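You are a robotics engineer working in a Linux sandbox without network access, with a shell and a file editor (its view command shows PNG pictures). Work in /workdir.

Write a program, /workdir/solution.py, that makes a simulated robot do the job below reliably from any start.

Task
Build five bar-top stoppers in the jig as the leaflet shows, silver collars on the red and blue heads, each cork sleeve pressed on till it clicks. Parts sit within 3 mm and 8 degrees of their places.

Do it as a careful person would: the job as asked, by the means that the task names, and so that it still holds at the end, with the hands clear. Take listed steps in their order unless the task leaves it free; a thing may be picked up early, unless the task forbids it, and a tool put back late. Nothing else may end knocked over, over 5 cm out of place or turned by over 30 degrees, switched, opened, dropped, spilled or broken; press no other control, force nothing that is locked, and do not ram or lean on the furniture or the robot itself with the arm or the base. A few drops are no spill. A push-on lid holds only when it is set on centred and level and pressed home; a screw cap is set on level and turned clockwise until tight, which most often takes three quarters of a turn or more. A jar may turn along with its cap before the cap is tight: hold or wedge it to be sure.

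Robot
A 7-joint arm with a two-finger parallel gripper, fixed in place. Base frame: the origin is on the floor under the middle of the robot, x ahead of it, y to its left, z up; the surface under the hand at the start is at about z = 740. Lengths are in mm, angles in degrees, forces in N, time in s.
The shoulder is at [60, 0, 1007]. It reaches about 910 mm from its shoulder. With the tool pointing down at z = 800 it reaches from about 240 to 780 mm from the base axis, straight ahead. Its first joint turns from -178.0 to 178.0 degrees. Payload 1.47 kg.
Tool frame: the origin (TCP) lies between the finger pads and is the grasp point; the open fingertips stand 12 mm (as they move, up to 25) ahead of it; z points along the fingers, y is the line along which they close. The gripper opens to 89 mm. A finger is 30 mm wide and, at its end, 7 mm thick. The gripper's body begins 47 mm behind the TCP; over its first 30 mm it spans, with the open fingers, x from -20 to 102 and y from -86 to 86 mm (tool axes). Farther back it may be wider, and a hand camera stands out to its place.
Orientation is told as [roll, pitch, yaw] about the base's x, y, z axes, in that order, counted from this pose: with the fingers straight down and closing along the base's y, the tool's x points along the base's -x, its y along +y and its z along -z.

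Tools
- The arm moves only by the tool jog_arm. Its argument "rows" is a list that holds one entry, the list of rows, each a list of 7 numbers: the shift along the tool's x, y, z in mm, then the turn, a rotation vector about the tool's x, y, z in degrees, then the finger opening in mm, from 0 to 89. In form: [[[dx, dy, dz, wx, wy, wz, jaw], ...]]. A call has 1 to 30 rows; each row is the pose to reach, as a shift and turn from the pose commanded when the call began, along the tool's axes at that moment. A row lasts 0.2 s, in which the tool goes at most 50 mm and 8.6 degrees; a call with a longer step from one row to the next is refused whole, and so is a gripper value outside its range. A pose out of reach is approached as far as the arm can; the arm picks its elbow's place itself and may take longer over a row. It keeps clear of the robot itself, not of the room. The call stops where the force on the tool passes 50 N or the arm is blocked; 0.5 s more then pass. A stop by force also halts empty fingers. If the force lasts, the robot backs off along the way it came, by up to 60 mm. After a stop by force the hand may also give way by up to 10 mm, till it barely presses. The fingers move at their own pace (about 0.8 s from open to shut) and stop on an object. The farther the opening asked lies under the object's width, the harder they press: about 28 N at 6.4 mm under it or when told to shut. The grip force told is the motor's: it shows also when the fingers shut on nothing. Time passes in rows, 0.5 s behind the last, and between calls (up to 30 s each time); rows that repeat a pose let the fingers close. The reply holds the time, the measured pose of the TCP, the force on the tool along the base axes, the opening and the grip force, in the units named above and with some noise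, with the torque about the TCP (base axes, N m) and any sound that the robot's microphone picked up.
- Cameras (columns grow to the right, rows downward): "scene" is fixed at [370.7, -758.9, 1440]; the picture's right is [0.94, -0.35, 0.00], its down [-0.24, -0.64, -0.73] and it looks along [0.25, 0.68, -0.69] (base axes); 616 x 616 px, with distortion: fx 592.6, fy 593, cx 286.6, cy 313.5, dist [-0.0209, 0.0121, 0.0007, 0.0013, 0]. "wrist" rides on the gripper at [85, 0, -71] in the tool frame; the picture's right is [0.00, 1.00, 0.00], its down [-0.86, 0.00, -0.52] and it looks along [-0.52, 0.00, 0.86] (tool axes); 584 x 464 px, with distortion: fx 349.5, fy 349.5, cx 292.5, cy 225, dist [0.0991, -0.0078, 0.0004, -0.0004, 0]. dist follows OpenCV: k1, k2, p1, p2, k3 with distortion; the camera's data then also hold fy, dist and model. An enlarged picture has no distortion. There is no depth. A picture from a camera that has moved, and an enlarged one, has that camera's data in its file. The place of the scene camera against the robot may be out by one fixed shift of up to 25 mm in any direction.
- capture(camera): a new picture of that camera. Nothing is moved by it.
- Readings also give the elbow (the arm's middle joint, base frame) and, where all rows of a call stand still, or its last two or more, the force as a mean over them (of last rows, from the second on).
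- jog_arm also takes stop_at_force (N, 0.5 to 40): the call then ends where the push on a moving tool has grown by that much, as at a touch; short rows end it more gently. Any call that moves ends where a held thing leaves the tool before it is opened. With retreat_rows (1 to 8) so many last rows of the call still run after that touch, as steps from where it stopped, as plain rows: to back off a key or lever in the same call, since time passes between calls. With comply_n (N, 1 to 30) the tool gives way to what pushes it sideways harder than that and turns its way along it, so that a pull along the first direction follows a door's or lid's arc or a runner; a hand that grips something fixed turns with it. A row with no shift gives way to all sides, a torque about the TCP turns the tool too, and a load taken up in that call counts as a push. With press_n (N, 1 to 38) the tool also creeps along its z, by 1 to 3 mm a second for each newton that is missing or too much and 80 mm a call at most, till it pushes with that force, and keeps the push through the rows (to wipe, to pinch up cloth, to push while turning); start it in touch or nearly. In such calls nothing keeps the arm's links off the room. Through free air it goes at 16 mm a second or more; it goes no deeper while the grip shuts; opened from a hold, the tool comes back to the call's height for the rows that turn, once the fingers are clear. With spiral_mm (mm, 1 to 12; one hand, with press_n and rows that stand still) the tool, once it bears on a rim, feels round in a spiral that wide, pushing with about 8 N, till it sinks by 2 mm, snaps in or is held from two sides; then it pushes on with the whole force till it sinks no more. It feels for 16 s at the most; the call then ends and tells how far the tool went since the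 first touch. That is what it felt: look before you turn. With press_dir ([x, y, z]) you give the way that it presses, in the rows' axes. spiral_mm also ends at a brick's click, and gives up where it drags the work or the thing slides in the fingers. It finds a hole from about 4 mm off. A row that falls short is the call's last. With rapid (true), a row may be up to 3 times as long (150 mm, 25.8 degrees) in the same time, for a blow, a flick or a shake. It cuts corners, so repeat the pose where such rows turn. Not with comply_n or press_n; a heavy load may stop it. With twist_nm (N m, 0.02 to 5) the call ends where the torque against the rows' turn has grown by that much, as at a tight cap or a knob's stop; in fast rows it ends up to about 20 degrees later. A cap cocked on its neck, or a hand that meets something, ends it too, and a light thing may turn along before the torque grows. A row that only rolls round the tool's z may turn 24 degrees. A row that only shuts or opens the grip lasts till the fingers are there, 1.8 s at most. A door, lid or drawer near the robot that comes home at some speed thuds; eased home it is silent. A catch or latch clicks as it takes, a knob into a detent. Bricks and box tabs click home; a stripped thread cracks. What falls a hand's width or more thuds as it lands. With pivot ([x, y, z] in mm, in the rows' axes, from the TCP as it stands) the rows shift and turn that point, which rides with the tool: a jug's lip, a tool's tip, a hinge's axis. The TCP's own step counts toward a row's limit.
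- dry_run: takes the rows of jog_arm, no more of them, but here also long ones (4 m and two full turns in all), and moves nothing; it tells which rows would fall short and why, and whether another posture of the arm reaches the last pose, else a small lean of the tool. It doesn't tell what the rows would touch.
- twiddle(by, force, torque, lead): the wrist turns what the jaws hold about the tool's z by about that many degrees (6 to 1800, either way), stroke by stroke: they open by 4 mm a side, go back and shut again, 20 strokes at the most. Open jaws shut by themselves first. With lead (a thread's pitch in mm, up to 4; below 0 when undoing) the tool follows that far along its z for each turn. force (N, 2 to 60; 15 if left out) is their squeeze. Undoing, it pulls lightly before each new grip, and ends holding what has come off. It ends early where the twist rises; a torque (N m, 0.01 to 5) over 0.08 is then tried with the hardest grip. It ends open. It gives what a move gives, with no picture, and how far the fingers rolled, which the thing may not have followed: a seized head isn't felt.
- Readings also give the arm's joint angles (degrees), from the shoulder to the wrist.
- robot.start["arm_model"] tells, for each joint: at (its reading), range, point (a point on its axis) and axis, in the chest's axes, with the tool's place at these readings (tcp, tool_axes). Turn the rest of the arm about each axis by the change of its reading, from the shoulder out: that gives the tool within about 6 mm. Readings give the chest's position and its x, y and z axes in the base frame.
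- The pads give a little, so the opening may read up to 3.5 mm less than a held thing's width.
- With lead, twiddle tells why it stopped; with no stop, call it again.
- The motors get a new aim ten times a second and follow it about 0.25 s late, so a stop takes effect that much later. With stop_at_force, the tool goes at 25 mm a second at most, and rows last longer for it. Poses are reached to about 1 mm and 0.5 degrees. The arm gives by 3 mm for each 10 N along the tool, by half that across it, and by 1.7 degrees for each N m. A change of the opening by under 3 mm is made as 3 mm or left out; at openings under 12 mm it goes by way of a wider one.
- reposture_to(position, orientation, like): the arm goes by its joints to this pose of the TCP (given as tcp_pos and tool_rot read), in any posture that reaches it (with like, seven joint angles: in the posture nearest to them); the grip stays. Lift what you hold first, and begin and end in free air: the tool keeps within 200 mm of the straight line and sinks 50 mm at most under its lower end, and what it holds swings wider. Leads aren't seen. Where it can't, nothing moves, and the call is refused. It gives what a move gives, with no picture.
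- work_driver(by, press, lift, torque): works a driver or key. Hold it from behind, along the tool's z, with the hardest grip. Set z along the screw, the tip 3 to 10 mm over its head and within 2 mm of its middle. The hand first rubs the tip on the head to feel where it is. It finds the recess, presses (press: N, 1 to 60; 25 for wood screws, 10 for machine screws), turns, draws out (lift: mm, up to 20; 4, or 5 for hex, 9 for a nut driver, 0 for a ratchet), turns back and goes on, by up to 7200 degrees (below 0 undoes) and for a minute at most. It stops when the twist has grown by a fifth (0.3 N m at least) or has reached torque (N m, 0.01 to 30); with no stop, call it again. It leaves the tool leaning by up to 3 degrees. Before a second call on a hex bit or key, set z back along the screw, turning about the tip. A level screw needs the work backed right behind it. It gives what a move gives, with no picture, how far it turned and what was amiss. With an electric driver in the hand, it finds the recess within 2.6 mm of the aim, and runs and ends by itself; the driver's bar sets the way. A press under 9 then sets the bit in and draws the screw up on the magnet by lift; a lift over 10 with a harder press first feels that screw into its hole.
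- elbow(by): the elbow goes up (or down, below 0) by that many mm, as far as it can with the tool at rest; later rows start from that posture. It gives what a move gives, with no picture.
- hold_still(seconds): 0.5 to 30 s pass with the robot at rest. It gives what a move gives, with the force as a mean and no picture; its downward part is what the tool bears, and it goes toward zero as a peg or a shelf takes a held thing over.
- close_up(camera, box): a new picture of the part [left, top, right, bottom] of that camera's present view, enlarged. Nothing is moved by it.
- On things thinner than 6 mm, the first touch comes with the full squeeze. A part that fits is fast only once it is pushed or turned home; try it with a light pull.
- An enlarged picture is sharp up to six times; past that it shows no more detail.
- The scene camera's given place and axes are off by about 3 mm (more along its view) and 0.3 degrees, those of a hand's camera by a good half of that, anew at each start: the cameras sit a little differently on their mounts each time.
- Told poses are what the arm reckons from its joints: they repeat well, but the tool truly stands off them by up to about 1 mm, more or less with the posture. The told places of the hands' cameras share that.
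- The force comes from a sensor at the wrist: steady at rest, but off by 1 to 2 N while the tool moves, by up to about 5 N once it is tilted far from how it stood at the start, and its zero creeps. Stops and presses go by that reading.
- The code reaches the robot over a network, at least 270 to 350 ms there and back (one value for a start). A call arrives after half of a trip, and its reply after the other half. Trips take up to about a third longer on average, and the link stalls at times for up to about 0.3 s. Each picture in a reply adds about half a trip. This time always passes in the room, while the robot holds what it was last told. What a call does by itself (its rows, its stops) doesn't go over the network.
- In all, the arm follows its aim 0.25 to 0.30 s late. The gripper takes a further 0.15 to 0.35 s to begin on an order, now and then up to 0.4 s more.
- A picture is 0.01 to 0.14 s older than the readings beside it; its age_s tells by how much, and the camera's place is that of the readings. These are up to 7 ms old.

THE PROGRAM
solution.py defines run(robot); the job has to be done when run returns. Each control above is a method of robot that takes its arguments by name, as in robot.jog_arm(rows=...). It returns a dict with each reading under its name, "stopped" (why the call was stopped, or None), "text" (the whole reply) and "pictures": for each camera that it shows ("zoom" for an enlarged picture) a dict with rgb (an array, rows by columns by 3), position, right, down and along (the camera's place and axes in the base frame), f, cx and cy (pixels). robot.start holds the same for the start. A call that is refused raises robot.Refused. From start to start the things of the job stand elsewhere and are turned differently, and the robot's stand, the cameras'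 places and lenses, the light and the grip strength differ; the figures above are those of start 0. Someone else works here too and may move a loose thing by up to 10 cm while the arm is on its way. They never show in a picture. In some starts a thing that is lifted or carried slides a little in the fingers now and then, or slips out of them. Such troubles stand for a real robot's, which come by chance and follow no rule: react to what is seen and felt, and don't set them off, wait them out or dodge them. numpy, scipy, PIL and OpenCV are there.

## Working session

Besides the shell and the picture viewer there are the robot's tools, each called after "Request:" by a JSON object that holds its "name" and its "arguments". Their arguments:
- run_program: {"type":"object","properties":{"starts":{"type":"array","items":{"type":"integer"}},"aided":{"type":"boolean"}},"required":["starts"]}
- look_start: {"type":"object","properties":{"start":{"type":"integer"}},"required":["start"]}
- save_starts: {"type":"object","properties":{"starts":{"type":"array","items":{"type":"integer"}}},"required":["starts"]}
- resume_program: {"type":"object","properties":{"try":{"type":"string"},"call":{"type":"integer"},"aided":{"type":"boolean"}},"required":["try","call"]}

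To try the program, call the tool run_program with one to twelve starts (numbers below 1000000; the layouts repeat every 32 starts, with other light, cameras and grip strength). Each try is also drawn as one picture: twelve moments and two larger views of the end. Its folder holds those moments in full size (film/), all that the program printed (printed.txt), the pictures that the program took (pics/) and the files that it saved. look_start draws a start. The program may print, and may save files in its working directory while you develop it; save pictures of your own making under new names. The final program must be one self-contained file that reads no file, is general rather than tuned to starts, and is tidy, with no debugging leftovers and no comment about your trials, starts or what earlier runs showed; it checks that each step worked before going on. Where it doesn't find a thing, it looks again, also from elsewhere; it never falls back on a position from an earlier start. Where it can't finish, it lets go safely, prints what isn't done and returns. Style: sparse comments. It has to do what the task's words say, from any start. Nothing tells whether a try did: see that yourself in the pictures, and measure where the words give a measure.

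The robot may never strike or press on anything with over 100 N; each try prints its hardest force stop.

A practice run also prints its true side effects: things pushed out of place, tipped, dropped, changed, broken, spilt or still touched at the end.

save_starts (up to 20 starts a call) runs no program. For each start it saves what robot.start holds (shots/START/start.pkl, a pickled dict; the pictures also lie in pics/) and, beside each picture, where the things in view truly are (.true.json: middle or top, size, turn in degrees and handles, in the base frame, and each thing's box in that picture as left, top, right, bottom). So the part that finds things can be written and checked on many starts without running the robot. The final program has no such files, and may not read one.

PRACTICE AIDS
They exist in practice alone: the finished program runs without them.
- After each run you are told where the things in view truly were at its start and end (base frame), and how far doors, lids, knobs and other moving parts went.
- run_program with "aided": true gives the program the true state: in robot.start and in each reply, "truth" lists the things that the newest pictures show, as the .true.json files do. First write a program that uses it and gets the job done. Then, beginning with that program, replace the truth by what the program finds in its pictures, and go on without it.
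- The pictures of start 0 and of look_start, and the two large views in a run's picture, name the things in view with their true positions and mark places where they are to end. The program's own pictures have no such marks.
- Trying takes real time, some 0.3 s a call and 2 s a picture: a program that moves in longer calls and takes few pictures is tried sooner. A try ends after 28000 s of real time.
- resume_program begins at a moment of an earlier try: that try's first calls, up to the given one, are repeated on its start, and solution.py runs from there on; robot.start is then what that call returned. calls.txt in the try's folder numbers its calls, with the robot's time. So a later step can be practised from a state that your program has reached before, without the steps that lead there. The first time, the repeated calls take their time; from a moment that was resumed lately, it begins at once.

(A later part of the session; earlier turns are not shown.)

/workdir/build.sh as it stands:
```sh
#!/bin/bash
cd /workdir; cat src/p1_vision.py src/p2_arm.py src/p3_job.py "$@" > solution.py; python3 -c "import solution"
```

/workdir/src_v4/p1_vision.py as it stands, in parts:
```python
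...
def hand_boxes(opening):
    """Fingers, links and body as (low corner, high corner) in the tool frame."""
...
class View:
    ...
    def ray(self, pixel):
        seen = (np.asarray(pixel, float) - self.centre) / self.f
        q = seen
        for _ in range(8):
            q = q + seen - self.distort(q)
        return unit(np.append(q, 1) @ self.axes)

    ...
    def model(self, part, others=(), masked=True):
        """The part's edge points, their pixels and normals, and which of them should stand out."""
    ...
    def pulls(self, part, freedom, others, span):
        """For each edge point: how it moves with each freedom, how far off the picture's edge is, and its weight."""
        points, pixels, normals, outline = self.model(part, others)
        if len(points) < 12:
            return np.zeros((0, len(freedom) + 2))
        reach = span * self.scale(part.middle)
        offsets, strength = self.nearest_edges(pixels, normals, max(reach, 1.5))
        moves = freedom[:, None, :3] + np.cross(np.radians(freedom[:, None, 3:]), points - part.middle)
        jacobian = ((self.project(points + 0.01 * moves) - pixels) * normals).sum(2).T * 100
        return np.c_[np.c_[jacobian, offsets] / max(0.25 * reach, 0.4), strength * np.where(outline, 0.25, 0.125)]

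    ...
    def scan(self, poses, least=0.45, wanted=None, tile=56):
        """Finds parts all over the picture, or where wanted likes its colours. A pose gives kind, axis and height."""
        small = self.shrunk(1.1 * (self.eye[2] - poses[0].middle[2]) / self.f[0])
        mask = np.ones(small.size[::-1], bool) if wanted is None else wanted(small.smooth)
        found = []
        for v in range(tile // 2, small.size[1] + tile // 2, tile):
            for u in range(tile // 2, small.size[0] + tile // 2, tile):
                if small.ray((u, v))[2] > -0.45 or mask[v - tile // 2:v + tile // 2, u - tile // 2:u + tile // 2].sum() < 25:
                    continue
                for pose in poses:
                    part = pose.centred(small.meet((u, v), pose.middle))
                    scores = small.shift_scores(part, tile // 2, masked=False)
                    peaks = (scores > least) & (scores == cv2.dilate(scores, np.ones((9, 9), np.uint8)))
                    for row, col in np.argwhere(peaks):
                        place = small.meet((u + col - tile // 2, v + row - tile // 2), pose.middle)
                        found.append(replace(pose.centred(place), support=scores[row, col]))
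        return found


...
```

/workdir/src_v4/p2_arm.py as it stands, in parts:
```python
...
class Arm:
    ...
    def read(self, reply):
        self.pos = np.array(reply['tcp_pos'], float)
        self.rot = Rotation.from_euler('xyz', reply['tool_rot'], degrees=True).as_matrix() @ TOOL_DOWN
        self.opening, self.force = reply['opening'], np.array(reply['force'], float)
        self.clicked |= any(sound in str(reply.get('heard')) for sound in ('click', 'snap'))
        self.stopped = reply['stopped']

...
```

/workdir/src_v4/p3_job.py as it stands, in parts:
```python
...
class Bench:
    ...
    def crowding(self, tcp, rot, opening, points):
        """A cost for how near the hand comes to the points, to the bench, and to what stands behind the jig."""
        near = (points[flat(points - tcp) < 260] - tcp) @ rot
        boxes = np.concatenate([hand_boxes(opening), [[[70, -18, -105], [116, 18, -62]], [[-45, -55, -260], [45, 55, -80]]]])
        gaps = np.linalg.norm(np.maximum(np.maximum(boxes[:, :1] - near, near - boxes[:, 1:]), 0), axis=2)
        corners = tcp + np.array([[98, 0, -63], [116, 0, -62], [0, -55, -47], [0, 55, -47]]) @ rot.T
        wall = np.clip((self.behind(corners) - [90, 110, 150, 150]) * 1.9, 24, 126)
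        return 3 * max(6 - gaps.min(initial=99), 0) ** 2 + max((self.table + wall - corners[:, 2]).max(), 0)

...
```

```bash
cd /workdir && python3 - <<'EOF'
p='src/p1_vision.py'
s=open(p).read()
old="""                if small.ray((u, v))[2] > -0.45 or mask[v - tile // 2:v + tile // 2, u - tile // 2:u + tile // 2].sum() < 25:
                    continue
"""
new="""                liked = mask[v - tile // 2:v + tile // 2, u - tile // 2:u + tile // 2].sum()
                if small.ray((u, v))[2] > -0.45 or liked < 25:
                    continue
"""
assert old in s
s=s.replace(old,new)
old="""        points, pixels, normals, outline = self.model(part, others)
        if outline.sum() < 8:"""
new="""        _, pixels, normals, outline = self.model(part, others)
        if outline.sum() < 8:"""
assert old in s
s=s.replace(old,new)
open(p,'w').write(s)
p='src/p3_job.py'
s=open(p).read()
old="""        boxes = np.concatenate([hand_boxes(opening), [[[70, -18, -105], [116, 18, -62]], [[-45, -55, -260], [45, 55, -80]]]])
"""
new="""        camera, wrist = [[70, -18, -105], [116, 18, -62]], [[-45, -55, -260], [45, 55, -80]]
        boxes = np.concatenate([hand_boxes(opening), [camera, wrist]])
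"""
assert old in s
s=s.replace(old,new)
open(p,'w').write(s)
EOF
./build.sh && wc -l solution.py && cat src/p2_arm.py
```

```text
1427 solution.py


def attitude(yaw, tilt=0.):
    """The hand with its camera toward yaw, the fingertips swung by tilt toward the camera's side."""
    return turn([0, 0, yaw + 180]) @ turn([0, tilt, 0]) @ TOOL_DOWN


def azimuth(point):
    return bearing(point - SHOULDER)


def facing(rot):
    """The yaw of that attitude."""
    return bearing(np.cross(UP, rot[:, 1]))


def twist(tcp, rot):
    """About how far the last joint is turned from its middle."""
    return wrap(facing(rot) - azimuth(tcp))


def reachable(tcp, rot):
    arm = tcp - 247 * rot[:, 2] - SHOULDER
    along = arm @ rot[:, 2]
    stretch = np.hypot(np.linalg.norm(arm - along * rot[:, 2]) - 76, along)
    return 270 < stretch < 638 and abs(twist(tcp, rot)) < 145


class Lost(Exception):
    """The held part has left the fingers."""


class Arm:
    def __init__(self, robot):
        self.robot = robot
        self.mount, self.width, self.clicked = np.zeros(6), None, False
        self.read(robot.start)
        self.aim, self.aim_rot, self.jaw = self.pos, self.rot, 89.
        self.start_view, self.start_pose = View(robot.start['pictures']['wrist']), (self.pos, self.rot)

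    def read(self, reply):
        self.pos = np.array(reply['tcp_pos'], float)
        self.rot = Rotation.from_euler('xyz', reply['tool_rot'], degrees=True).as_matrix() @ TOOL_DOWN
        self.opening, self.force = reply['opening'], np.array(reply['force'], float)
        self.clicked |= any(sound in str(reply.get('heard')) for sound in ('click', 'snap'))
        self.stopped = reply['stopped']

    def row(self, pos, rot):
        rotation = Rotation.from_matrix(self.aim_rot.T @ rot).as_rotvec(degrees=True)
        return [*((pos - self.aim) @ self.aim_rot).tolist(), *rotation.tolist(), float(self.jaw)]

    def go(self, pos=None, rot=None, jaw=None, step=36., rest=1, **options):
        """A straight move. Returns whether it ran to its end; raises Lost if the held part is gone."""
        pos = self.aim if pos is None else np.array(pos, float)
        rot = self.aim_rot if rot is None else rot
        self.jaw = self.jaw if jaw is None else jaw
        start, start_rot = self.aim, self.aim_rot
        rotation = Rotation.from_matrix(rot @ start_rot.T).as_rotvec(degrees=True)
        count = int(np.ceil(max(np.linalg.norm(pos - start) / step, np.linalg.norm(rotation) / 7.5, 1)))
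        shares = np.ones(count) if options or count < 2 else np.r_[0.4, np.ones(count - 1), 0.4]
        shares = np.r_[np.cumsum(shares) / shares.sum(), np.ones(rest)]
        for first in range(0, len(shares), 30):
            poses = [(start + s * (pos - start), turn(s * rotation) @ start_rot) for s in shares[first:first + 30]]
            self.read(self.robot.jog_arm(rows=[[self.row(*pose) for pose in poses]], **options))
            self.settle(*poses[-1])
            if 'press_n' not in options and np.linalg.norm(self.pos - poses[-1][0]) > 12:
                self.stopped = self.stopped or 'it fell short'
            if self.width is not None and (self.opening < self.width - 4.5 or 'left the tool' in str(self.stopped)):
                self.width = None
                raise Lost
            if self.stopped:
                break
        return not self.stopped

    def settle(self, pos, rot):
        """Keeps the record of the commanded pose true to the readings."""
        slip = Rotation.from_matrix(self.rot @ rot.T).as_rotvec(degrees=True)
        share = 1 if self.stopped or np.linalg.norm(self.pos - pos) > 1.5 or np.linalg.norm(slip) > 0.8 else 0.4
        self.aim, self.aim_rot = pos + share * (self.pos - pos), turn(share * slip) @ rot

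    def feel(self, pos, force, step=4.):
        """A slow move that ends at a touch. Returns whether it got through untouched."""
        return self.go(pos, step=step, rest=1, stop_at_force=force)

    def press(self, force, **options):
        """Pushes straight down with that force."""
        self.go(rest=9, press_n=float(np.clip(force, 1, 38)), press_dir=(-UP @ self.aim_rot).tolist(), **options)

    def ease(self, idle):
        """Takes the load off step by step; idle is what the force reads in free air."""
        for force in (28, 21, 14, 8, 2, 2):
            if self.force[2] > max(idle + force, 1) + (4 if force > 2 else 1.5):
                self.press(idle + force, comply_n=1.5)

    def set_jaw(self, jaw):
        self.go(jaw=jaw, rest=2)

    def unwind(self, pos, rot):
        """Goes there in the posture with the elbow up and the wrist in the middle of its range."""
        orientation = Rotation.from_matrix(rot @ TOOL_DOWN).as_euler('xyz', degrees=True).tolist()
        try:
            self.read(self.robot.reposture_to(position=pos.tolist(), orientation=orientation,
                                              like=[float(azimuth(pos)), 0, 0, 105, 0, 55, 0]))
            self.settle(pos, rot)
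        except self.robot.Refused:
            self.go(pos, rot)

    def view(self, picture):
        told = np.array([picture['right'], picture['down'], picture['along']], float)
        pos, rot = self.start_pose
        now = told.T @ self.start_view.axes @ rot
        tcp = np.array(picture['position'], float) - now @ rot.T @ (self.start_view.eye - pos)
        return View(picture, self.mount, (tcp, now, self.opening))

    def look(self):
        return self.view(self.robot.capture(camera='wrist')['pictures']['wrist'])

    def zoom(self, points, radius):
        """An enlarged picture of everything within radius of the points."""
        pos, rot = self.start_pose
        points = pos + (np.array(points) - self.pos) @ self.rot @ rot.T
        pixels, size = self.start_view.project(points), self.start_view.size
        margins = radius * np.array([[self.start_view.scale(point)] for point in points])
        low, high = (pixels - margins).min(0), (pixels + margins).max(0)
        half = size / 2 * min(((high - low) / size).max(), 1)
        centre = np.clip((low + high) / 2, half, size - half)
        box = np.round(np.r_[centre - half, centre + half]).astype(int).tolist()
        return self.view(self.robot.close_up(camera='wrist', box=box)['pictures']['zoom'])
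```

```bash
cd /workdir && sed -n 1,420p src/p3_job.py
```

```text
STEPS = ('head', 'collar', 'sleeve')
HEAD_COLOURS = ('black', 'red', 'white', 'blue', 'green')
SILVER_ON = ('red', 'blue')
PITCH, PLATE, TRAY = 58., 14., 4.
# Heights above the nest's floor: where each part comes to rest, and where it first meets its seat.
SEAT = {'head': 0., 'collar': 18., 'sleeve': 26.}
ENTRY = {'head': 6., 'collar': 44., 'sleeve': 44.}
# How far above its seat a part may stop and still count as entered.
SLACK = {'head': 1., 'collar': 8., 'sleeve': 8.}
# How far off the nest's middle a seated part may seem to be.
PLAY = {'head': 2., 'collar': 2.8, 'sleeve': 3.2}
WIDTH = {'head': 9., 'collar': 26., 'sleeve': 20.}
# Height of the grip on a standing part and how far below that the fingers may reach.
GRIP = {'head': (31., 11.), 'collar': (4., 3.3), 'sleeve': (14., 7.)}
# Where along a lying part it may be gripped, the best place first.
SIDE_GRIP = {'head': (37., 48.), 'collar': (15.,), 'sleeve': (20., 30., 6., -5.)}
# How far a part may lean when it is set down and still come to stand.
LEAN = {'head': 35, 'collar': 55, 'sleeve': 26}
# Arcs to look down from: bearings either side of the jig, and the distance from the shoulder.
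SWEEPS = (((44, 22, 0, -22, -44), 555.), ((66, 33, 11, -11, -33, -66), 450.), ((55, 33, 11, -11, -33, -55), 600.))
# The leaflet, with its drawings of the parts, stands farther behind the jig than this.
DEPTH = 220.
CRUISE = 80.
OPEN = 89.
LEVEL = freedom([[2, 0, 0], [0, 2, 0]])
SHIFTS = freedom(np.diag([3, 3, 2]))


class Stuck(Exception):
    """A step can't be done."""


def tint(rgb, grey):
    """Redness, blueness and lightness against the jig's grey plate."""
    c = np.log((rgb + 4) / (grey + 4))
    return np.stack([c[..., 0] - c[..., 1], c[..., 2] - c[..., 1], c.max(-1)], -1)


def colour_tests(kind, rgb, grey):
    red, blue, light = np.moveaxis(tint(rgb, grey), -1, 0)
    neutral = (np.abs(red) < 0.16) & (np.abs(blue) < 0.2)
    return {'head': {'red': red > 0.45, 'green': (red < -0.25) & (blue < -0.1), 'blue': (red < -0.1) & (blue > 0.25),
                     'white': neutral & (light > 0.55), 'black': neutral & (light < 0.25)},
            'collar': {'gold': (blue < -0.45) & (red > 0.05), 'silver': neutral & (light > -0.1)},
            'sleeve': {'cork': (blue < -0.2) & (blue > -0.55) & (red > 0.09) & (red < 0.35)}}[kind]


def colour_of(kind, samples, grey):
    """The colour that most of the samples have, among those in which that kind comes."""
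    tests = colour_tests(kind, samples, grey)
    name = max(tests, key=lambda n: tests[n].mean())
    return name if tests[name].mean() > 0.6 else None


def swing(a, b):
    """The least rotation that takes direction a to b."""
    return turn(unit(np.cross(a, b)) * angle(a, b))


def lowest(rot, opening):
    """How far the lowest finger corner is below the TCP."""
    return -min(rot[2] @ [x, y, tip_length(opening)] for x in (-15, 15) for y in (-opening / 2 - 7, opening / 2 + 7))


def any_way(part):
    """The freedom of a part that may lie in any pose."""
    return np.r_[SHIFTS, freedom(turns=12 * part.frame.T[:2])]


def all_poses(kind, *rings):
    """The part upright, upside down, and leaning all round; a ring is a lean and the step between its bearings."""
    axes = [UP, -UP] + [turn(lean * heading(yaw)) @ UP for lean, step in rings for yaw in range(0, 360, step)]
    return [Part(kind, np.zeros(3), axis) for axis in axes if kind != 'collar' or axis[2] > -0.1]


@dataclass(eq=False)
class Nest:
    pos: np.ndarray
    colour: str
    stack: list
    clicked: bool = False

    @property
    def ring(self):
        return Part('nest', self.pos)

    @property
    def step(self):
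        """What is to be done here next, or None."""
        return (*STEPS, None if self.clicked else 'click')[len(self.stack)]

    def needs(self, kind):
        return {'head': self.colour, 'collar': 'silver' if self.colour in SILVER_ON else 'gold', 'sleeve': 'cork'}[kind]

    def seat(self, kind):
        """Where the part belongs: in the nest, or on the stem as it stands."""
        base = self.stack[0].pos if self.stack and kind != 'head' else self.pos
        return Part(kind, [*base[:2], self.pos[2] + SEAT[kind]], colour=self.needs(kind))


class Bench:
    """What is known of the jig and the loose parts."""

    def __init__(self, scene):
        self.table = 740.
        self.centre = scene.meet(scene.centre, UP * self.table)
        self.back = heading(azimuth(self.centre))
        self.nests, self.loose, self.overview = [], [], []
        self.grey = None

    @property
    def along(self):
        return np.cross(self.back, UP)

    def behind(self, point):
        return (point - self.centre) @ self.back

    def find_jig(self, views):
        """Five rings in a row; returns their places."""
        rings = []
        for view in views:
            for ring in strongest(view.scan([Part('nest', UP * (self.table + PLATE))]), 20):
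                rings.append(fit([view], ring, SHIFTS, spans=(2, 1.2, 0.8)))
        places = np.array([ring.pos for ring in strongest(rings, 20) if ring.support > 0.55]).reshape(-1, 3)
        best, least = None, 5.
        for a in places:
            for b in places:
                if abs(flat(b - a) - 4 * PITCH) < 12:
                    row = np.linspace(a, b, 5)
                    miss = flat(row[:, None] - places).min(1).max()
                    if miss < least:
                        best, least = row, miss
        return best

    def set_jig(self, row):
        self.centre = row.mean(0)
        self.back = unit(np.cross(row[-1] - row[0], UP))
        self.back *= np.sign(self.back @ (self.centre - SHOULDER))

    def read_marks(self, row, views):
        """Gives each nest the colour of the mark beside it."""
        def median(place, offsets):
            points = place + offsets
            seen = [v.rgb_at(points) for v in views
                    if v.shows(points).all() and not Part('nest', place).hides(points, v.eye).any()]
            return np.median(np.concatenate(seen), 0) if seen else np.full(3, np.nan)

        patch = np.array([a * self.along + b * self.back for a in (-6, 0, 6) for b in (-1.5, 0, 1.5)])
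        self.grey = np.nanmedian([median(place, patch) for place in row], 0)
        typical = {'black': (0, 0, -0.5), 'red': (1.2, 0, 0.6), 'white': (0, -0.05, 1.1), 'blue': (-0.45, 0.55, 0.4),
                   'green': (-0.8, -0.5, 0.3)}
        readings = []
        for side in (-1, 1):
            marks = tint(np.array([median(place, patch + side * 30 * self.back) for place in row]), self.grey)
            cost = np.nan_to_num(np.linalg.norm(marks[:, None] - [typical[c] for c in HEAD_COLOURS], axis=2), nan=1.)
            order = linear_sum_assignment(cost)[1]
            readings.append((cost[np.arange(5), order].sum(), order.tolist()))
        cost, order = min(readings)
        if cost < 3:
            self.nests = [Nest(place, HEAD_COLOURS[k], []) for place, k in zip(row, order)]

    def built(self, near=None):
        parts = [part for nest in self.nests for part in [nest.ring] + nest.stack]
        return [part for part in parts if near is None or flat(part.middle - near) < 75]

    def on_plate(self, points):
        return (np.abs((points - self.centre) @ self.along) < 146) & (np.abs(self.behind(points) + 3) < 32)

    def standing(self, part):
        """Whether the part stands upright on the bench or in a tray."""
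        return part.upright and -8 < part.pos[2] - self.table < 12 and not self.on_plate(part.pos)

    def clash(self, part):
        """The share of the part that would lie inside the bench, the jig or what stands in it."""
        points = part.filling
        inside = points[:, 2] < self.table + PLATE * self.on_plate(points) - 1.5
        for other in self.built(part.middle):
            inside |= other.holds(points)
        return inside.mean()

    def colour(self, part, views):
        samples = np.concatenate([view.colours(part, self.built(part.middle)) for view in views])
        return colour_of(part.kind, samples, self.grey)

    def identify(self, view, guess, least):
        """The fitted part with its colour, or None if the picture doesn't bear it out that well."""
        others = self.built(guess.middle)
        part = view.match(guess, 7, SHIFTS if guess.upright else any_way(guess), others)
        if part.support > least and self.behind(part.middle) < DEPTH and view.share_shown(part, others) > 0.55:
            part.colour = self.colour(part, [view])
            return part if part.colour else None

    def update(self, view):
        """Brings the list of standing parts up to date with a picture."""
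        poses = [Part(kind, UP * (self.table + (0 if kind == 'collar' else TRAY))) for kind in STEPS]
        scanned = view.scan(poses, 0.4)
        found = [self.identify(view, guess, 0.6)
                 for kind in STEPS for guess in strongest([g for g in scanned if g.kind == kind], 8)]
        found += [self.identify(view, part, 0.53) for part in self.loose if view.shows(part.middle[None])[0]]
        found = strongest([part for part in found if part and self.standing(part)], 15)
        rim = np.array([heading(a) * 25 for a in range(0, 360, 45)])
        self.loose = found + [part for part in self.loose
                              if not (self.standing(part) and view.shows(part.middle + rim).all())
                              and all(flat(part.middle - new.middle) > 15 for new in found)]

    def suspects(self, views, kind, colour):
        """Guesses at where such a part may lie toppled, leaning or on top of something, the best first."""
        poses = [pose.resting(self.table + TRAY) for pose in all_poses(kind, (30, 45), (60, 30), (90, 15))]
        poses += [pose.resting(self.table + z) for pose in all_poses(kind, (25, 60)) for z in (20, 45)]
        known = [part for part in self.built() + self.loose if (part.kind, part.colour) == (kind, colour)]
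        found = []
        for view in views:
            guesses = view.scan(poses, 0.42, lambda rgb: colour_tests(kind, rgb, self.grey)[colour])
            kept = []
            for guess in sorted(guesses, key=lambda g: -g.support)[:900]:
                ray = unit(guess.middle - view.eye)
                if (len(kept) < 30 and sum(flat(guess.middle - other.middle) < 15 for other in kept) < 5
                        and all(np.linalg.norm(np.cross(part.middle - view.eye, ray)) > 14 for part in known)
                        and self.colour(guess, [view]) == colour):
                    kept.append(guess)
            found += [part for guess in kept if (part := self.identify(view, guess, 0.62))]
        return strongest([part for part in found if part.colour == colour and part.middle[2] > self.table - 10], 25)

    def resolve(self, views, guess):
        """The part, in whatever pose, that best explains pictures taken of that place from several sides."""
        poses = all_poses(guess.kind, (22, 45), (45, 30), (68, 24), (90, 20), (114, 24), (145, 40))
        guesses = [found for z in (14, 38, 62) for found in
                   sift(views, [pose.centred(np.r_[guess.middle[:2], self.table + z]) for pose in poses], 30, 13)]
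        guesses = [g for g in sorted(guesses, key=lambda g: -g.support)[:300]
                   if self.clash(g) < 0.2 and self.colour(g, views) == guess.colour]
        others, parts = self.built(guess.middle), []
        for part in strongest(guesses, 5, 30)[:12]:
            parts.append(fit(views, part, any_way(part), others, (2.5, 2, 1.5, 1.2, 0.9, 0.6)))
        parts += [part.pointed(-part.axis) for part in strongest(parts, 5)[:1] if part.kind == 'sleeve']
        parts = [fit(views, part, any_way(part), others) for part in parts]
        parts = [part for part in parts if part.support > 0.57 and self.clash(part) < 0.06
                 and np.mean([view.share_shown(part, others) for view in views]) > 0.5
                 and self.colour(part, views) == guess.colour]
        if parts:
            part = replace(max(parts, key=lambda part: part.support), colour=guess.colour)
            return part.pointed(UP) if angle(part.axis, UP) < (7 if part.kind == 'collar' else 4) else part

    def candidates(self, kind, colour, near):
        """Such loose parts: any that has fallen first, then the nearest; doubtful ones last."""
        return sorted((part for part in self.loose if (part.kind, part.colour) == (kind, colour)), key=lambda part:
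                      flat(part.middle - near) + 1500 * max(0.72 - part.support, 0) + 600 * self.standing(part))

    def missing(self, kind, colour):
        """Whether fewer such loose parts are surely known than the nests still need."""
        needed = sum(len(nest.stack) <= STEPS.index(kind) and nest.needs(kind) == colour for nest in self.nests)
        return sum(part.support > 0.7 for part in self.candidates(kind, colour, self.centre)) < needed

    def forget(self, part):
        self.loose = [other for other in self.loose
                      if flat(other.middle - part.middle) > (15 if other.kind == part.kind else 8)]

    def settled(self, view, part):
        """Refits a standing part on the bench or a tray's floor, since its size tells its depth only roughly."""
        rise = self.table + TRAY * (part.pos[2] > self.table + 2.5) - part.pos[2]
        ray = unit(part.middle - view.eye)
        return fit([view], part.moved(ray * rise / ray[2]), LEVEL) if abs(rise + 0.5) < 2.2 else part

    def obstacles(self, but=None):
        """Points on everything known to stand on the bench."""
        points = [np.array([self.centre + a * self.along + b * self.back - UP * z
                            for a in np.arange(-148, 149, 4.) for b in (-37, -20, 0, 15, 31) for z in (0, 6, 12)])]
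        circle = np.array([heading(a) for a in range(0, 360, 20)])
        for part in self.loose + self.built():
            if part is not but:
                rims = np.concatenate([circle * r + UP * z for r, z in part.shape.profile]) @ part.frame.T + part.pos
                points += [rims - UP * drop for drop in range(0, int(part.shape.height), 8)]
        return np.concatenate(points)

    def crowding(self, tcp, rot, opening, points):
        """A cost for how near the hand comes to the points, to the bench, and to what stands behind the jig."""
        near = (points[flat(points - tcp) < 260] - tcp) @ rot
        camera, wrist = [[70, -18, -105], [116, 18, -62]], [[-45, -55, -260], [45, 55, -80]]
        boxes = np.concatenate([hand_boxes(opening), [camera, wrist]])
        gaps = np.linalg.norm(np.maximum(np.maximum(boxes[:, :1] - near, near - boxes[:, 1:]), 0), axis=2)
        corners = tcp + np.array([[98, 0, -63], [116, 0, -62], [0, -55, -47], [0, 55, -47]]) @ rot.T
        wall = np.clip((self.behind(corners) - [90, 110, 150, 150]) * 1.9, 24, 126)
        return 3 * max(6 - gaps.min(initial=99), 0) ** 2 + max((self.table + wall - corners[:, 2]).max(), 0)

    def free_spots(self):
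        """Bare places in front of the jig, each with a cost."""
        disc = np.array([[x, y, 0] for x in range(-44, 45, 2) for y in range(-44, 45, 2) if np.hypot(x, y) < 45])
        points, spots = self.obstacles(), []
        for front in (90, 115, 140):
            for side in range(-150, 151, 30):
                spot = self.centre - UP * PLATE - front * self.back + side * self.along
                shares = [view.edgy(spot + disc).mean() for view in self.overview if view.shows(spot + disc).all()]
                room = flat(points - spot).min()
                spots.append((400 * min(shares, default=0.2) + max(55 - room, 0) + (abs(side) + front) / 60, spot))
        return sorted(spots, key=lambda entry: entry[0])[:10]


def clutter(view, part, tcp, rot, opening):
    """The share of the fingers' landing places that shows edges of other things."""
    grid = np.array([[x, side * y, tip_length(opening)] for x in np.arange(-17, 18, 1.) for side in (-1, 1)
                     for y in np.arange(part.shape.radius + 2, opening / 2 + 10, 1.)])
    points = grid @ rot.T + tcp
    points[:, 2] = part.span[0]
    outline = cv2.convexHull(np.round(view.model(part, masked=False)[1]).astype(np.int32))
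    own = cv2.fillConvexPoly(np.zeros(view.rgb.shape[:2], np.uint8), outline, 1)
    own = cv2.dilate(own, np.ones((9, 9), np.uint8))
    u, v = np.clip(np.round(view.project(points)), 0, view.size - 1).astype(int).T
    return np.mean(view.edgy(points) & (own[v, u] == 0))


@dataclass
class Grip:
    """A pose of the hand, its opening, and the way along which it draws back."""
    cost: float
    tcp: np.ndarray
    rot: np.ndarray
    opening: float
    way: np.ndarray


def top_grips(part):
    """Ways to take a part from its upper end."""
    (height, room), width = GRIP[part.kind], WIDTH[part.kind]
    part = part.pointed(part.axis * np.sign(part.axis[2]))
    for turned in range(-90, 91, 10):
        for tilt in np.arange(0, 36, 2.5):
            rot = swing(UP, part.axis) @ attitude(azimuth(part.pos) + turned, tilt)
            offset = min(0.3 * tilt, 6) if part.kind == 'head' else -min(0.4 * tilt, 9)
            depth = (room - min(15 + offset, 18) * np.sin(np.radians(tilt))) / np.cos(np.radians(tilt))
            tcp = part.pos + part.axis * height - rot @ [offset, 0, tip_length(width) - depth]
            for spare in (14, 7):
                if tcp[2] - lowest(rot, width + spare) > part.span[0] + 0.3:
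                    cost = abs(turned) / 30 + angle(-rot[:, 2], UP) / 2 + (14 - spare) / 2
                    yield Grip(cost, tcp, rot, width + spare, part.axis)


def side_grips(part):
    """Ways to take a lying part across its axis, best with its top toward the camera so that it can be swung up."""
    width, flipped = WIDTH[part.kind], part.pointed(-part.axis)
    for part, way in ((part, 1), (flipped, 1) if part.kind == 'collar' else (part, -1)):
        ahead = way * part.axis
        slope = 90 - angle(ahead, UP)
        for tilt, roll in product(range(-15, 36, 5), range(-25, 26, 5)):
            rot = turn(roll * part.axis) @ attitude(bearing(ahead), tilt)
            for (rank, along), spare in product(enumerate(SIDE_GRIP[part.kind]), (14, 7)):
                tcp = part.pos + part.axis * along - rot[:, 2] * tip_length(width)
                depth = min((tcp[2] - lowest(rot, width + spare) - part.span[0] - 1.2) / -rot[2, 2], 8)
                if depth > 1.5:
                    cost = abs(tilt - slope + 12) / 3 + abs(roll) / 3 + (14 - spare) / 2 + 15 * (way < 0) + 12 * rank
                    yield Grip(cost, tcp + depth * rot[:, 2], rot, width + spare, -rot[:, 2])


class Job:
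    def __init__(self, robot):
        self.arm = Arm(robot)
        self.bench = Bench(View(robot.start['pictures']['scene']))
        self.held = self.bias = None
        self.slid = self.astray = False
        self.failed = []

    # Moving about

    def rise(self, height):
        """Lifts the fingertips, and what they hold, to that height above the bench."""
        arm = self.arm
        low = arm.aim[2] - lowest(arm.aim_rot, arm.opening)
        if self.held:
            low = min(low, self.held.placed(arm.aim, arm.aim_rot).span[0])
        if low < self.bench.table + height - 4:
            arm.go(arm.aim + UP * (self.bench.table + height - low), step=15, rest=0)

    def cruise(self, pos, rot, jaw=None):
        """Goes there over the parts, and keeps in front of what stands behind the jig."""
        arm, bench = self.arm, self.bench
        self.rise(CRUISE)
        far = flat(pos - arm.aim) > 60
        if far and bench.behind(arm.aim) > 80:
            arm.go(arm.aim - bench.back * (bench.behind(arm.aim) - 70), rest=0)
        twists = twist(arm.aim, arm.aim_rot), twist(pos, rot)
        if np.ptp(twists) > 100:
            middle = (pos + arm.aim) / 2
            middle -= bench.back * max(bench.behind(middle) - 70, 0)
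            arm.go(*self.over(middle, azimuth(middle) + np.mean(twists), lift=25), rest=0)
        if far and bench.behind(pos) > 80:
            arm.go(pos - bench.back * (bench.behind(pos) - 70), rot, jaw, rest=0)
        if not arm.go(pos, rot, jaw, rest=2):
            raise Stuck(f'the arm was stopped on its way ({arm.stopped})')

    def retreat(self):
        """Draws the hand up, and away from what stands behind the jig."""
        arm, bench = self.arm, self.bench
        self.rise(CRUISE)
        if arm.pos[2] < bench.table + 200:
            inward = max(bench.behind(arm.aim), 0) * bench.back
            arm.go(np.r_[(arm.aim - inward)[:2], bench.table + 220], jaw=None if self.held else OPEN)

    def park(self):
        bench = self.bench
        self.retreat()
        self.arm.unwind(bench.centre - 60 * bench.back + 230 * UP, attitude(bearing(bench.back), 20))

    def over(self, point, yaw=None, tilt=0., lift=0.):
        """A pose with the fingertips at cruising height over the point, tilted as far as need be."""
        yaw = azimuth(point) if yaw is None else yaw
        tilt = max(tilt, np.clip((self.bench.behind(point) - 40) / 4, 0, 20))
        for tilt in np.arange(tilt, 41, 2.5):
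            rot = attitude(yaw, tilt)
            tcp = point - 25 * rot[:, 2]
            tcp[2] = self.bench.table + CRUISE + lift + lowest(rot, 25)
            if reachable(tcp, rot):
                return tcp, rot
        raise Stuck('a place is out of reach')

    # Finding things

    def survey(self, offsets, radius):
        """Pictures from straight above, along an arc over the bench."""
        arm, bench = self.arm, self.bench
        middle = azimuth(bench.centre)
```

```bash
cd /workdir && sed -n 421,900p src/p3_job.py
```

```text
        side = 1 if wrap(azimuth(arm.pos) - middle) > 0 else -1
        self.retreat()
        for offset in offsets:
            yaw = middle + side * offset
            arm.unwind(SHOULDER * [1, 1, 0] + radius * heading(yaw) + UP * (bench.table + 300), attitude(yaw, 31))
            yield arm.look()

    def calibrate(self, row):
        """Looks at the rings from several sides, and solves for their places and the camera's mount."""
        bench, sights, views = self.bench, [], []
        for turned, tilt in ((-60, 10), (0, 30), (60, 10), (0, 0)):
            self.cruise(*self.over(bench.centre, bearing(bench.back) + turned, tilt, lift=15), OPEN)
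            view = self.arm.look()
            views.append(view)
            for k, place in enumerate(row):
                ring = view.match(Part('nest', place), 7, freedom(np.diag([3, 3, 3])))
                if ring.support > 0.6 and view.share_shown(ring) > 0.55:
                    sights.append((view, k, view.axes @ (ring.middle - view.eye)))
        if len(sights) < 8:
            return

        def places(x):
            return x[6:9] + np.outer(np.arange(5) - 2, x[9:12])

        def misses(x):
            out = [x[:3] / 2, x[3:6] / 0.3, [x[11] / 0.05]]
            for view, k, seen in sights:
                miss = turn(x[3:6]).T @ (view.axes @ (places(x)[k] + 3 * UP - view.eye) - x[:3]) - seen
                deep = miss @ unit(seen)
                out += [(miss - deep * unit(seen)) / 0.2, [deep / 1.5]]
            return np.concatenate(out)

        x = least_squares(misses, np.r_[np.zeros(6), bench.centre, (row[4] - row[0]) / 4], loss='soft_l1').x
        bench.set_jig(places(x))
        bench.read_marks(places(x), [View(view.picture, x[:6], view.hand) for view in views])
        if bench.nests:
            self.arm.mount, bench.table = x[:6], bench.centre[2] - PLATE

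    def set_up(self):
        bench, views = self.bench, []
        for sweep in SWEEPS:
            views += self.survey(*sweep)
            row = bench.find_jig(views)
            if row is not None:
                bench.set_jig(row)
                self.calibrate(row)
            if bench.nests:
                bench.overview = [View(view.picture, self.arm.mount, view.hand) for view in views]
                for view in bench.overview:
                    bench.update(view)
                return
        raise Stuck('the jig and its colour marks were not found')

    def leads(self, kind, colour, near):
        """Parts and guesses worth a closer look; goes over the bench again when those known run out."""
        bench = self.bench
        for sweep in (None, *SWEEPS):
            if sweep:
                bench.overview = list(self.survey(*sweep))
                for view in bench.overview:
                    bench.update(view)
                if bench.missing(kind, colour):
                    yield from bench.suspects(bench.overview, kind, colour)[:4]
            if sweep is SWEEPS[-1] or not (self.astray and bench.missing(kind, colour)):
                for _ in range(4):
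                    yield from bench.candidates(kind, colour, near)[:1]

    def plain(self, part):
        """Whether one picture is enough to take the part by."""
        return self.bench.standing(part) and all(flat(grip.tcp - part.middle) > 20 for grip in self.failed)

    def locate(self, kind, colour, near):
        """Stops over such a part, and returns it with a way to take it."""
        for guess in self.leads(kind, colour, near):
            part = None
            with suppress(Stuck):
                part, view = self.confirm(guess)
            if part and (grip := self.plan_grasp(part, view)):
                return part, grip
            self.bench.forget(part or guess)
        raise Stuck(f'no {colour} {kind} was found where the fingers can take it')

    def confirm(self, guess):
        """Goes to look at a guess; returns the part that is there, or None, and the last picture."""
        bench, wanted = self.bench, (guess.kind, guess.colour)
        self.cruise(*self.over(guess.middle), OPEN)
        if guess in bench.loose and bench.standing(guess):
            view = self.arm.look()
            bench.update(view)
            parts = [part for part in bench.candidates(*wanted, guess.pos) if flat(part.pos - guess.pos) < 14]
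            if parts and parts[0].support > 0.68 and self.plain(parts[0]):
                return parts[0], view
            if not parts and not bench.missing(*wanted):
                return None, view
        views = self.look_round(guess.middle)
        if part := bench.resolve(views, guess):
            bench.forget(guess)
            bench.forget(part)
            bench.loose.append(part)
        return part, views[-1]

    def look_round(self, place):
        views, column = [], [np.r_[place[:2], self.bench.table + z] for z in (10, 55)]
        for turned in (-55, 55, 0):
            with suppress(Stuck):
                self.cruise(*self.over(place, azimuth(place) + turned, 8, lift=15), OPEN)
                views.append(self.arm.zoom(column, 48))
        return views or [self.arm.look()]

    def inspect(self, nest, expected):
        """Sets the nest's record by what stands in it; looks twice if that is less than expected."""
        bench = self.bench
        for turned in (0, 35):
            self.cruise(*self.over(nest.pos, bearing(bench.back) + turned), OPEN)
            view = self.arm.zoom([nest.pos + 25 * UP], 42)
            stack = []
            for level in range(min(len(nest.stack), 2), -1, -1):
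                goal, below = nest.seat(STEPS[level]), [nest.ring] + nest.stack[:level]
                part = view.match(goal, 4, LEVEL, below)
                ring = view.match(nest.ring, 3, LEVEL, below[1:] + [part])
                part.colour = colour_of(part.kind, view.colours(part, below), bench.grey)
                centre = ring.pos if ring.support > 0.55 else nest.pos
                if part.support > 0.62 and flat(part.pos - centre) < PLAY[part.kind] and part.colour == goal.colour:
                    stack = nest.stack[:level] + [part]
                    break
            if len(stack) >= expected:
                break
        if stack or view.match(nest.ring, 3, LEVEL).support > 0.8:
            nest.stack = stack
        nest.clicked &= len(nest.stack) == 3

    # Handling

    def plan_grasp(self, part, view):
        """The best way to take the part, or None; ways that have failed count as worse."""
        failed = [old for old in self.failed if flat(old.tcp - part.middle) < 45]
        bench, best, least = self.bench, None, max(400 - 60 * len(failed), 100)
        points = bench.obstacles(part)
        for grip in sorted(top_grips(part) if abs(part.axis[2]) > 0.72 else side_grips(part), key=lambda g: g.cost):
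            tcp, rot = grip.tcp, grip.rot
            if grip.cost < least and reachable(tcp, rot) and reachable(tcp + UP * CRUISE, rot):
                cost = grip.cost + bench.crowding(tcp, rot, grip.opening, points)
                cost += sum(15 for old in failed if flat(old.tcp - tcp) < 12 and angle(old.rot[:, 1], rot[:, 1]) < 12)
                if part.kind != 'head' and cost < least:
                    cost += 300 * clutter(view, part, tcp, rot, grip.opening)
                if cost < least:
                    best, least = grip, cost
        return best

    def grasp(self, part, grip):
        """Takes the part; returns whether that worked."""
        arm, bench = self.arm, self.bench
        tcp, rot, plain, width = grip.tcp, grip.rot, self.plain(part), WIDTH[part.kind]
        below = lowest(rot, grip.opening)
        back = grip.way * (part.span[1] + 10 + below - tcp[2]) / grip.way[2]
        self.cruise(np.r_[(tcp + back)[:2], max(bench.table + CRUISE + below, tcp[2] + back[2] + 5)], rot, grip.opening)
        if not arm.feel(tcp + back, 4, step=5):
            return False
        view = arm.zoom([part.middle], 38)
        seen = bench.settled(view, view.match(part, 9, SHIFTS)) if plain else view.match(part, 4, LEVEL)
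        if seen.support < (0.6 if plain else 0.5):
            return False
        tcp = tcp + seen.middle - part.middle
        arm.go(tcp + back, rest=0)
        clear = arm.feel(tcp - (0 if plain else 1.5) * grip.way, 3.5)
        blocked = not clear and arm.pos[2] > tcp[2] + 2.5
        if not blocked:
            if not clear:
                arm.go(arm.aim + 0.8 * grip.way)
            arm.set_jaw(width - 8)
            view = arm.zoom([seen.middle], seen.shape.height / 2 + 24)
            seen = view.match(seen, 4, LEVEL if plain else np.r_[LEVEL, any_way(seen)[3:]])
        if blocked or seen.support < 0.4 or not width - 4.5 < arm.opening < width + 1.5:
            arm.go(jaw=grip.opening, rest=2)
            arm.go(tcp + back, step=10)
            return False
        bench.forget(part)
        self.held, self.slid, arm.width = seen.within(*view.hand[:2]), not plain, width
        if self.held_reversed(view):
            self.held = self.held.pointed(-self.held.axis)
        self.bias = np.clip(self.fit_held(view, self.held).middle - self.held.middle, -1.5, 1.5)
        if not plain and abs(part.axis[2]) > 0.72:
            arm.go(arm.aim + 12 * grip.way, step=4)
        return True

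    def held_reversed(self, view):
        """Whether the held part's other end is to count as its top. A collar fits either way up."""
        held = self.held
        if held.kind == 'sleeve':
            own, other = (self.fit_held(view, held.pointed(way * held.axis)).support for way in (1, -1))
            return other > own + 0.03 * held.axis[2]
        return held.kind == 'collar' and not -70 < self.upright_tilt < 110

    def fit_held(self, view, guess):
        """The held part in the tool's frame, as the picture has it."""
        tcp, rot, _ = view.hand
        part = guess.placed(tcp, rot)
        x, y, z = rot.T
        free = freedom([3 * x, 0.6 * y, 3 * z], [5 * y, 0.5 * x])
        best = view.match(part, 3, free)
        if best.support < 0.75:
            tries = [view.match(part.moved(slide * z, turn(lean * y)), 9, free)
                     for lean in (-30, -15, 0, 15, 30) for slide in (-3, 3, 9)]
            best = max([best] + tries, key=lambda p: p.support)
        return best.within(tcp, rot)

    def follow_slide(self, view):
        """Brings the held part's pose up to date; returns whether it is seen between the fingertips."""
        seen = self.fit_held(view, self.held).moved(-self.bias)
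        if seen.support < 0.65:
            return False
        shift = seen.middle - self.held.middle
        ray = unit(seen.middle - (view.eye - view.hand[0]) @ view.hand[1])
        across = shift - ray * (shift @ ray)
        if np.linalg.norm(across) > 0.7 or abs(shift @ ray) > 2 or angle(seen.axis, self.held.axis) > 3:
            self.held, self.slid = seen, True
        else:
            self.held = self.held.moved(across)
        return True

    @property
    def upright_tilt(self):
        """The hand's tilt at which the held part stands upright."""
        return np.degrees(np.arctan2(self.held.axis[0], -self.held.axis[2]))

    def let_go(self):
        self.arm.width, opening, self.held = None, WIDTH[self.held.kind] + 9, None
        self.arm.set_jaw(opening)

    def plan_put_down(self):
        """The hand's pose that stands the held part on a bare place, or else lays it there."""
        bench, held, plans = self.bench, self.held, []
        points, opening = bench.obstacles(), WIDTH[held.kind] + 9
        for cost, spot in bench.free_spots():
            for tilt in range(-15, 66, 5):
                lean = abs(wrap(tilt - self.upright_tilt))
                awkward = lean / 2 if lean < LEAN[held.kind] else 60 + abs(lean - 90) if abs(lean - 90) < 40 else np.inf
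                for turned in range(-80, 81, 20):
                    rot = attitude(azimuth(spot) + turned, tilt)
                    part = held.placed(np.zeros(3), rot)
                    tcp = spot - np.r_[part.middle[:2], part.span[0]]
                    # A part that lies with its top toward the robot can't be swung up.
                    inward = max(abs(wrap(bearing(part.axis) - azimuth(spot))) - 110, 0) * (awkward >= 60)
                    if (awkward < np.inf and tcp[2] - lowest(rot, opening) > bench.table + 0.3
                            and reachable(tcp, rot) and reachable(tcp + UP * CRUISE, rot)):
                        plans.append((cost + awkward + inward + abs(turned) / 20 + max(tilt - 50, 0) / 2, tcp, rot))
        best, least = None, np.inf
        for cost, tcp, rot in sorted(plans, key=lambda plan: plan[0]):
            if cost < least and (cost := cost + bench.crowding(tcp, rot, opening, points)) < least:
                best, least = (tcp, rot), cost
        return best

    def put_down(self):
        arm, bench = self.arm, self.bench
        self.rise(CRUISE)
        self.follow_slide(arm.zoom([self.held.placed(arm.pos, arm.rot).middle], 44))
        tcp, rot = self.plan_put_down() or (arm.aim - UP * (CRUISE + 10), arm.aim_rot)
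        self.cruise(*self.over(tcp, facing(rot), lift=40))
        arm.go(tcp + UP * CRUISE, rot, step=20)
        arm.feel(tcp - 6 * UP, 3, step=4)
        part = self.held.placed(arm.pos, arm.rot)
        self.let_go()
        arm.set_jaw(WIDTH[part.kind] + 24)
        self.rise(CRUISE + 20)
        axis = UP if angle(part.axis, UP) < LEAN[part.kind] + 5 else heading(bearing(part.axis))
        bench.loose.append(part.pointed(axis).resting(bench.table))

    def sight(self, nest):
        """Measures the held part and its seat in one picture; returns where its foot is to go, or None."""
        arm = self.arm
        target = nest.stack[0] if nest.stack else nest.ring
        view = arm.zoom([self.held.placed(arm.pos, arm.rot).middle, target.middle], 34)
        if not self.follow_slide(view):
            return None
        others = [self.held.placed(*view.hand[:2])] + nest.stack[1:] + [nest.ring] * bool(nest.stack)
        seen = view.match(target, 3, freedom(np.diag([2, 2, 0.3])), others)
        goal = nest.seat(self.held.kind).pos
        if seen.support > 0.55 and flat(seen.pos - target.pos) < 2.5 and view.share_shown(seen, others) > 0.4:
            goal[:2] = seen.pos[:2]
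        return goal

    def seat_pose(self, nest, goal):
        """The hand's pose with the held part upright and its foot at the goal, or None."""
        bench, plans = self.bench, []
        points = bench.obstacles()
        points = points[flat(points - nest.pos) > 23]
        for turned in range(-90, 91, 15):
            rot = attitude(bearing(bench.back) + turned, self.upright_tilt)
            tcp = goal - rot @ self.held.pos
            if -15 < self.upright_tilt < 45 and reachable(tcp, rot) and reachable(tcp + 60 * UP, rot):
                plans.append((abs(turned) / 30 + bench.crowding(tcp, rot, WIDTH[self.held.kind] + 9, points), tcp, rot))
        return min(plans, key=lambda plan: plan[0])[1:] if plans else None

    def insert(self, nest):
        """Brings the held part down to its seat; returns whether it got there."""
        arm, bench, kind = self.arm, self.bench, self.held.kind
        goal = nest.seat(kind).pos
        for ahead, aside in ((0, 0), (0, 0), (-2, 0), (2, 0), (0, -2), (0, 2)):
            if not (pose := self.seat_pose(nest, goal)):
                return False
            self.cruise(pose[0] + UP * (bench.table + CRUISE - goal[2]), pose[1])
            goal = self.sight(nest)
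            if goal is None or not (pose := self.seat_pose(nest, goal + ahead * bench.back + aside * bench.along)):
                return False
            tcp, rot = pose
            entry = tcp + UP * (ENTRY[kind] - SEAT[kind])
            if not arm.go(entry + 7 * UP, rot, step=5, stop_at_force=8):
                continue
            idle = arm.force[2]
            arm.feel(tcp - 2 * UP, 4, step=2)
            if arm.pos[2] > entry[2] + 4.5:
                continue
            if arm.pos[2] - tcp[2] > SLACK[kind] or kind == 'head' and self.slid:
                arm.press(idle + 8, spiral_mm=2.5)
                arm.ease(idle)
            if arm.pos[2] - tcp[2] < SLACK[kind] + 1:
                if kind == 'sleeve':
                    self.press_home(idle, 15)  # Any harder, and it would slide in the fingers.
                return True
        return False

    def press_home(self, idle, most):
        """Presses harder and harder, up to that force, till the sleeve clicks or the hand slips."""
        arm = self.arm
        arm.press(idle + 8, comply_n=2)
        floor = arm.pos[2] - 3
        for force in (15, 22, 30, 38):
            if force <= most and not arm.clicked and arm.pos[2] > floor:
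                arm.press(idle + force, comply_n=2)
        arm.ease(idle)

    def push_top(self, sleeve):
        """Presses on the sleeve's top with the shut fingertips."""
        arm = self.arm
        tcp, rot = self.over(sleeve.pos, bearing(self.bench.back))
        self.cruise(tcp, rot, 0)
        tcp[2] = sleeve.span[1] + lowest(rot, 0)
        idle = arm.force[2]
        if not arm.feel(tcp - 3 * UP, 4, step=2):
            self.press_home(idle, 38)

    # The job

    def advance(self, nest):
        """One try at the nest's next step."""
        arm, step = self.arm, nest.step
        arm.clicked = False
        if step == 'click':
            self.push_top(nest.stack[2])
        else:
            part, grip = self.locate(step, nest.needs(step), nest.pos)
            self.astray = False
            if not self.grasp(part, grip):
                return self.failed.append(grip)
            if self.insert(nest):
                self.let_go()
            else:
                self.put_down()
        nest.clicked = arm.clicked
        self.inspect(nest, min(len(nest.stack) + 1, 3))
        self.astray = nest.step == step

    def inspect_all(self):
        for nest in self.bench.nests:
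            self.inspect(nest, len(nest.stack))

    def build(self):
        """Works through the steps in order, always at a nest that lags, and looks the row over at the end."""
        nests, tries = self.bench.nests, Counter()

        def waiting():
            return [nest for nest in nests if nest.step and tries[nest, nest.step] < 10]

        while waiting():
            nest = min(waiting(), key=lambda n: -1 if n.step == 'click' else len(n.stack))
            step = nest.step
            tries[nest, step] += 3 if step == 'click' else 1
            try:
                self.release()
                self.advance(nest)
            except Lost:
                self.held, self.astray = None, True
                self.inspect_all()
            except Stuck as trouble:
                print(f'The {step} of the {nest.colour} stopper: {trouble}.')
                tries[nest, step] += 3
                self.park()
            if not waiting():
                self.release()
                self.inspect_all()

    def release(self):
        if self.held:
            self.put_down()

    def withdraw(self):
        """Ends with an empty hand, well above the work."""
        arm, bench = self.arm, self.bench
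        with suppress(Lost, Stuck, arm.robot.Refused):
            self.release()
        with suppress(arm.robot.Refused):
            if self.held and arm.width:
                arm.width = None
                arm.feel(arm.aim - UP * (arm.aim[2] - bench.table), 3)
                self.let_go()
            self.held = None
            self.park()


def run(robot):
    job = Job(robot)
    try:
        job.set_up()
        job.build()
    except (Stuck, Lost, robot.Refused) as trouble:
        print(f'Stopped: {trouble}.')
    job.withdraw()
    left = [f'{nest.colour} stopper: {nest.step}' for nest in job.bench.nests if nest.step]
    if left or not job.bench.nests:
        print('Not done:', '; '.join(left) or 'all five stoppers')
    else:
        print('All five stoppers are built, and each sleeve clicked.')
```

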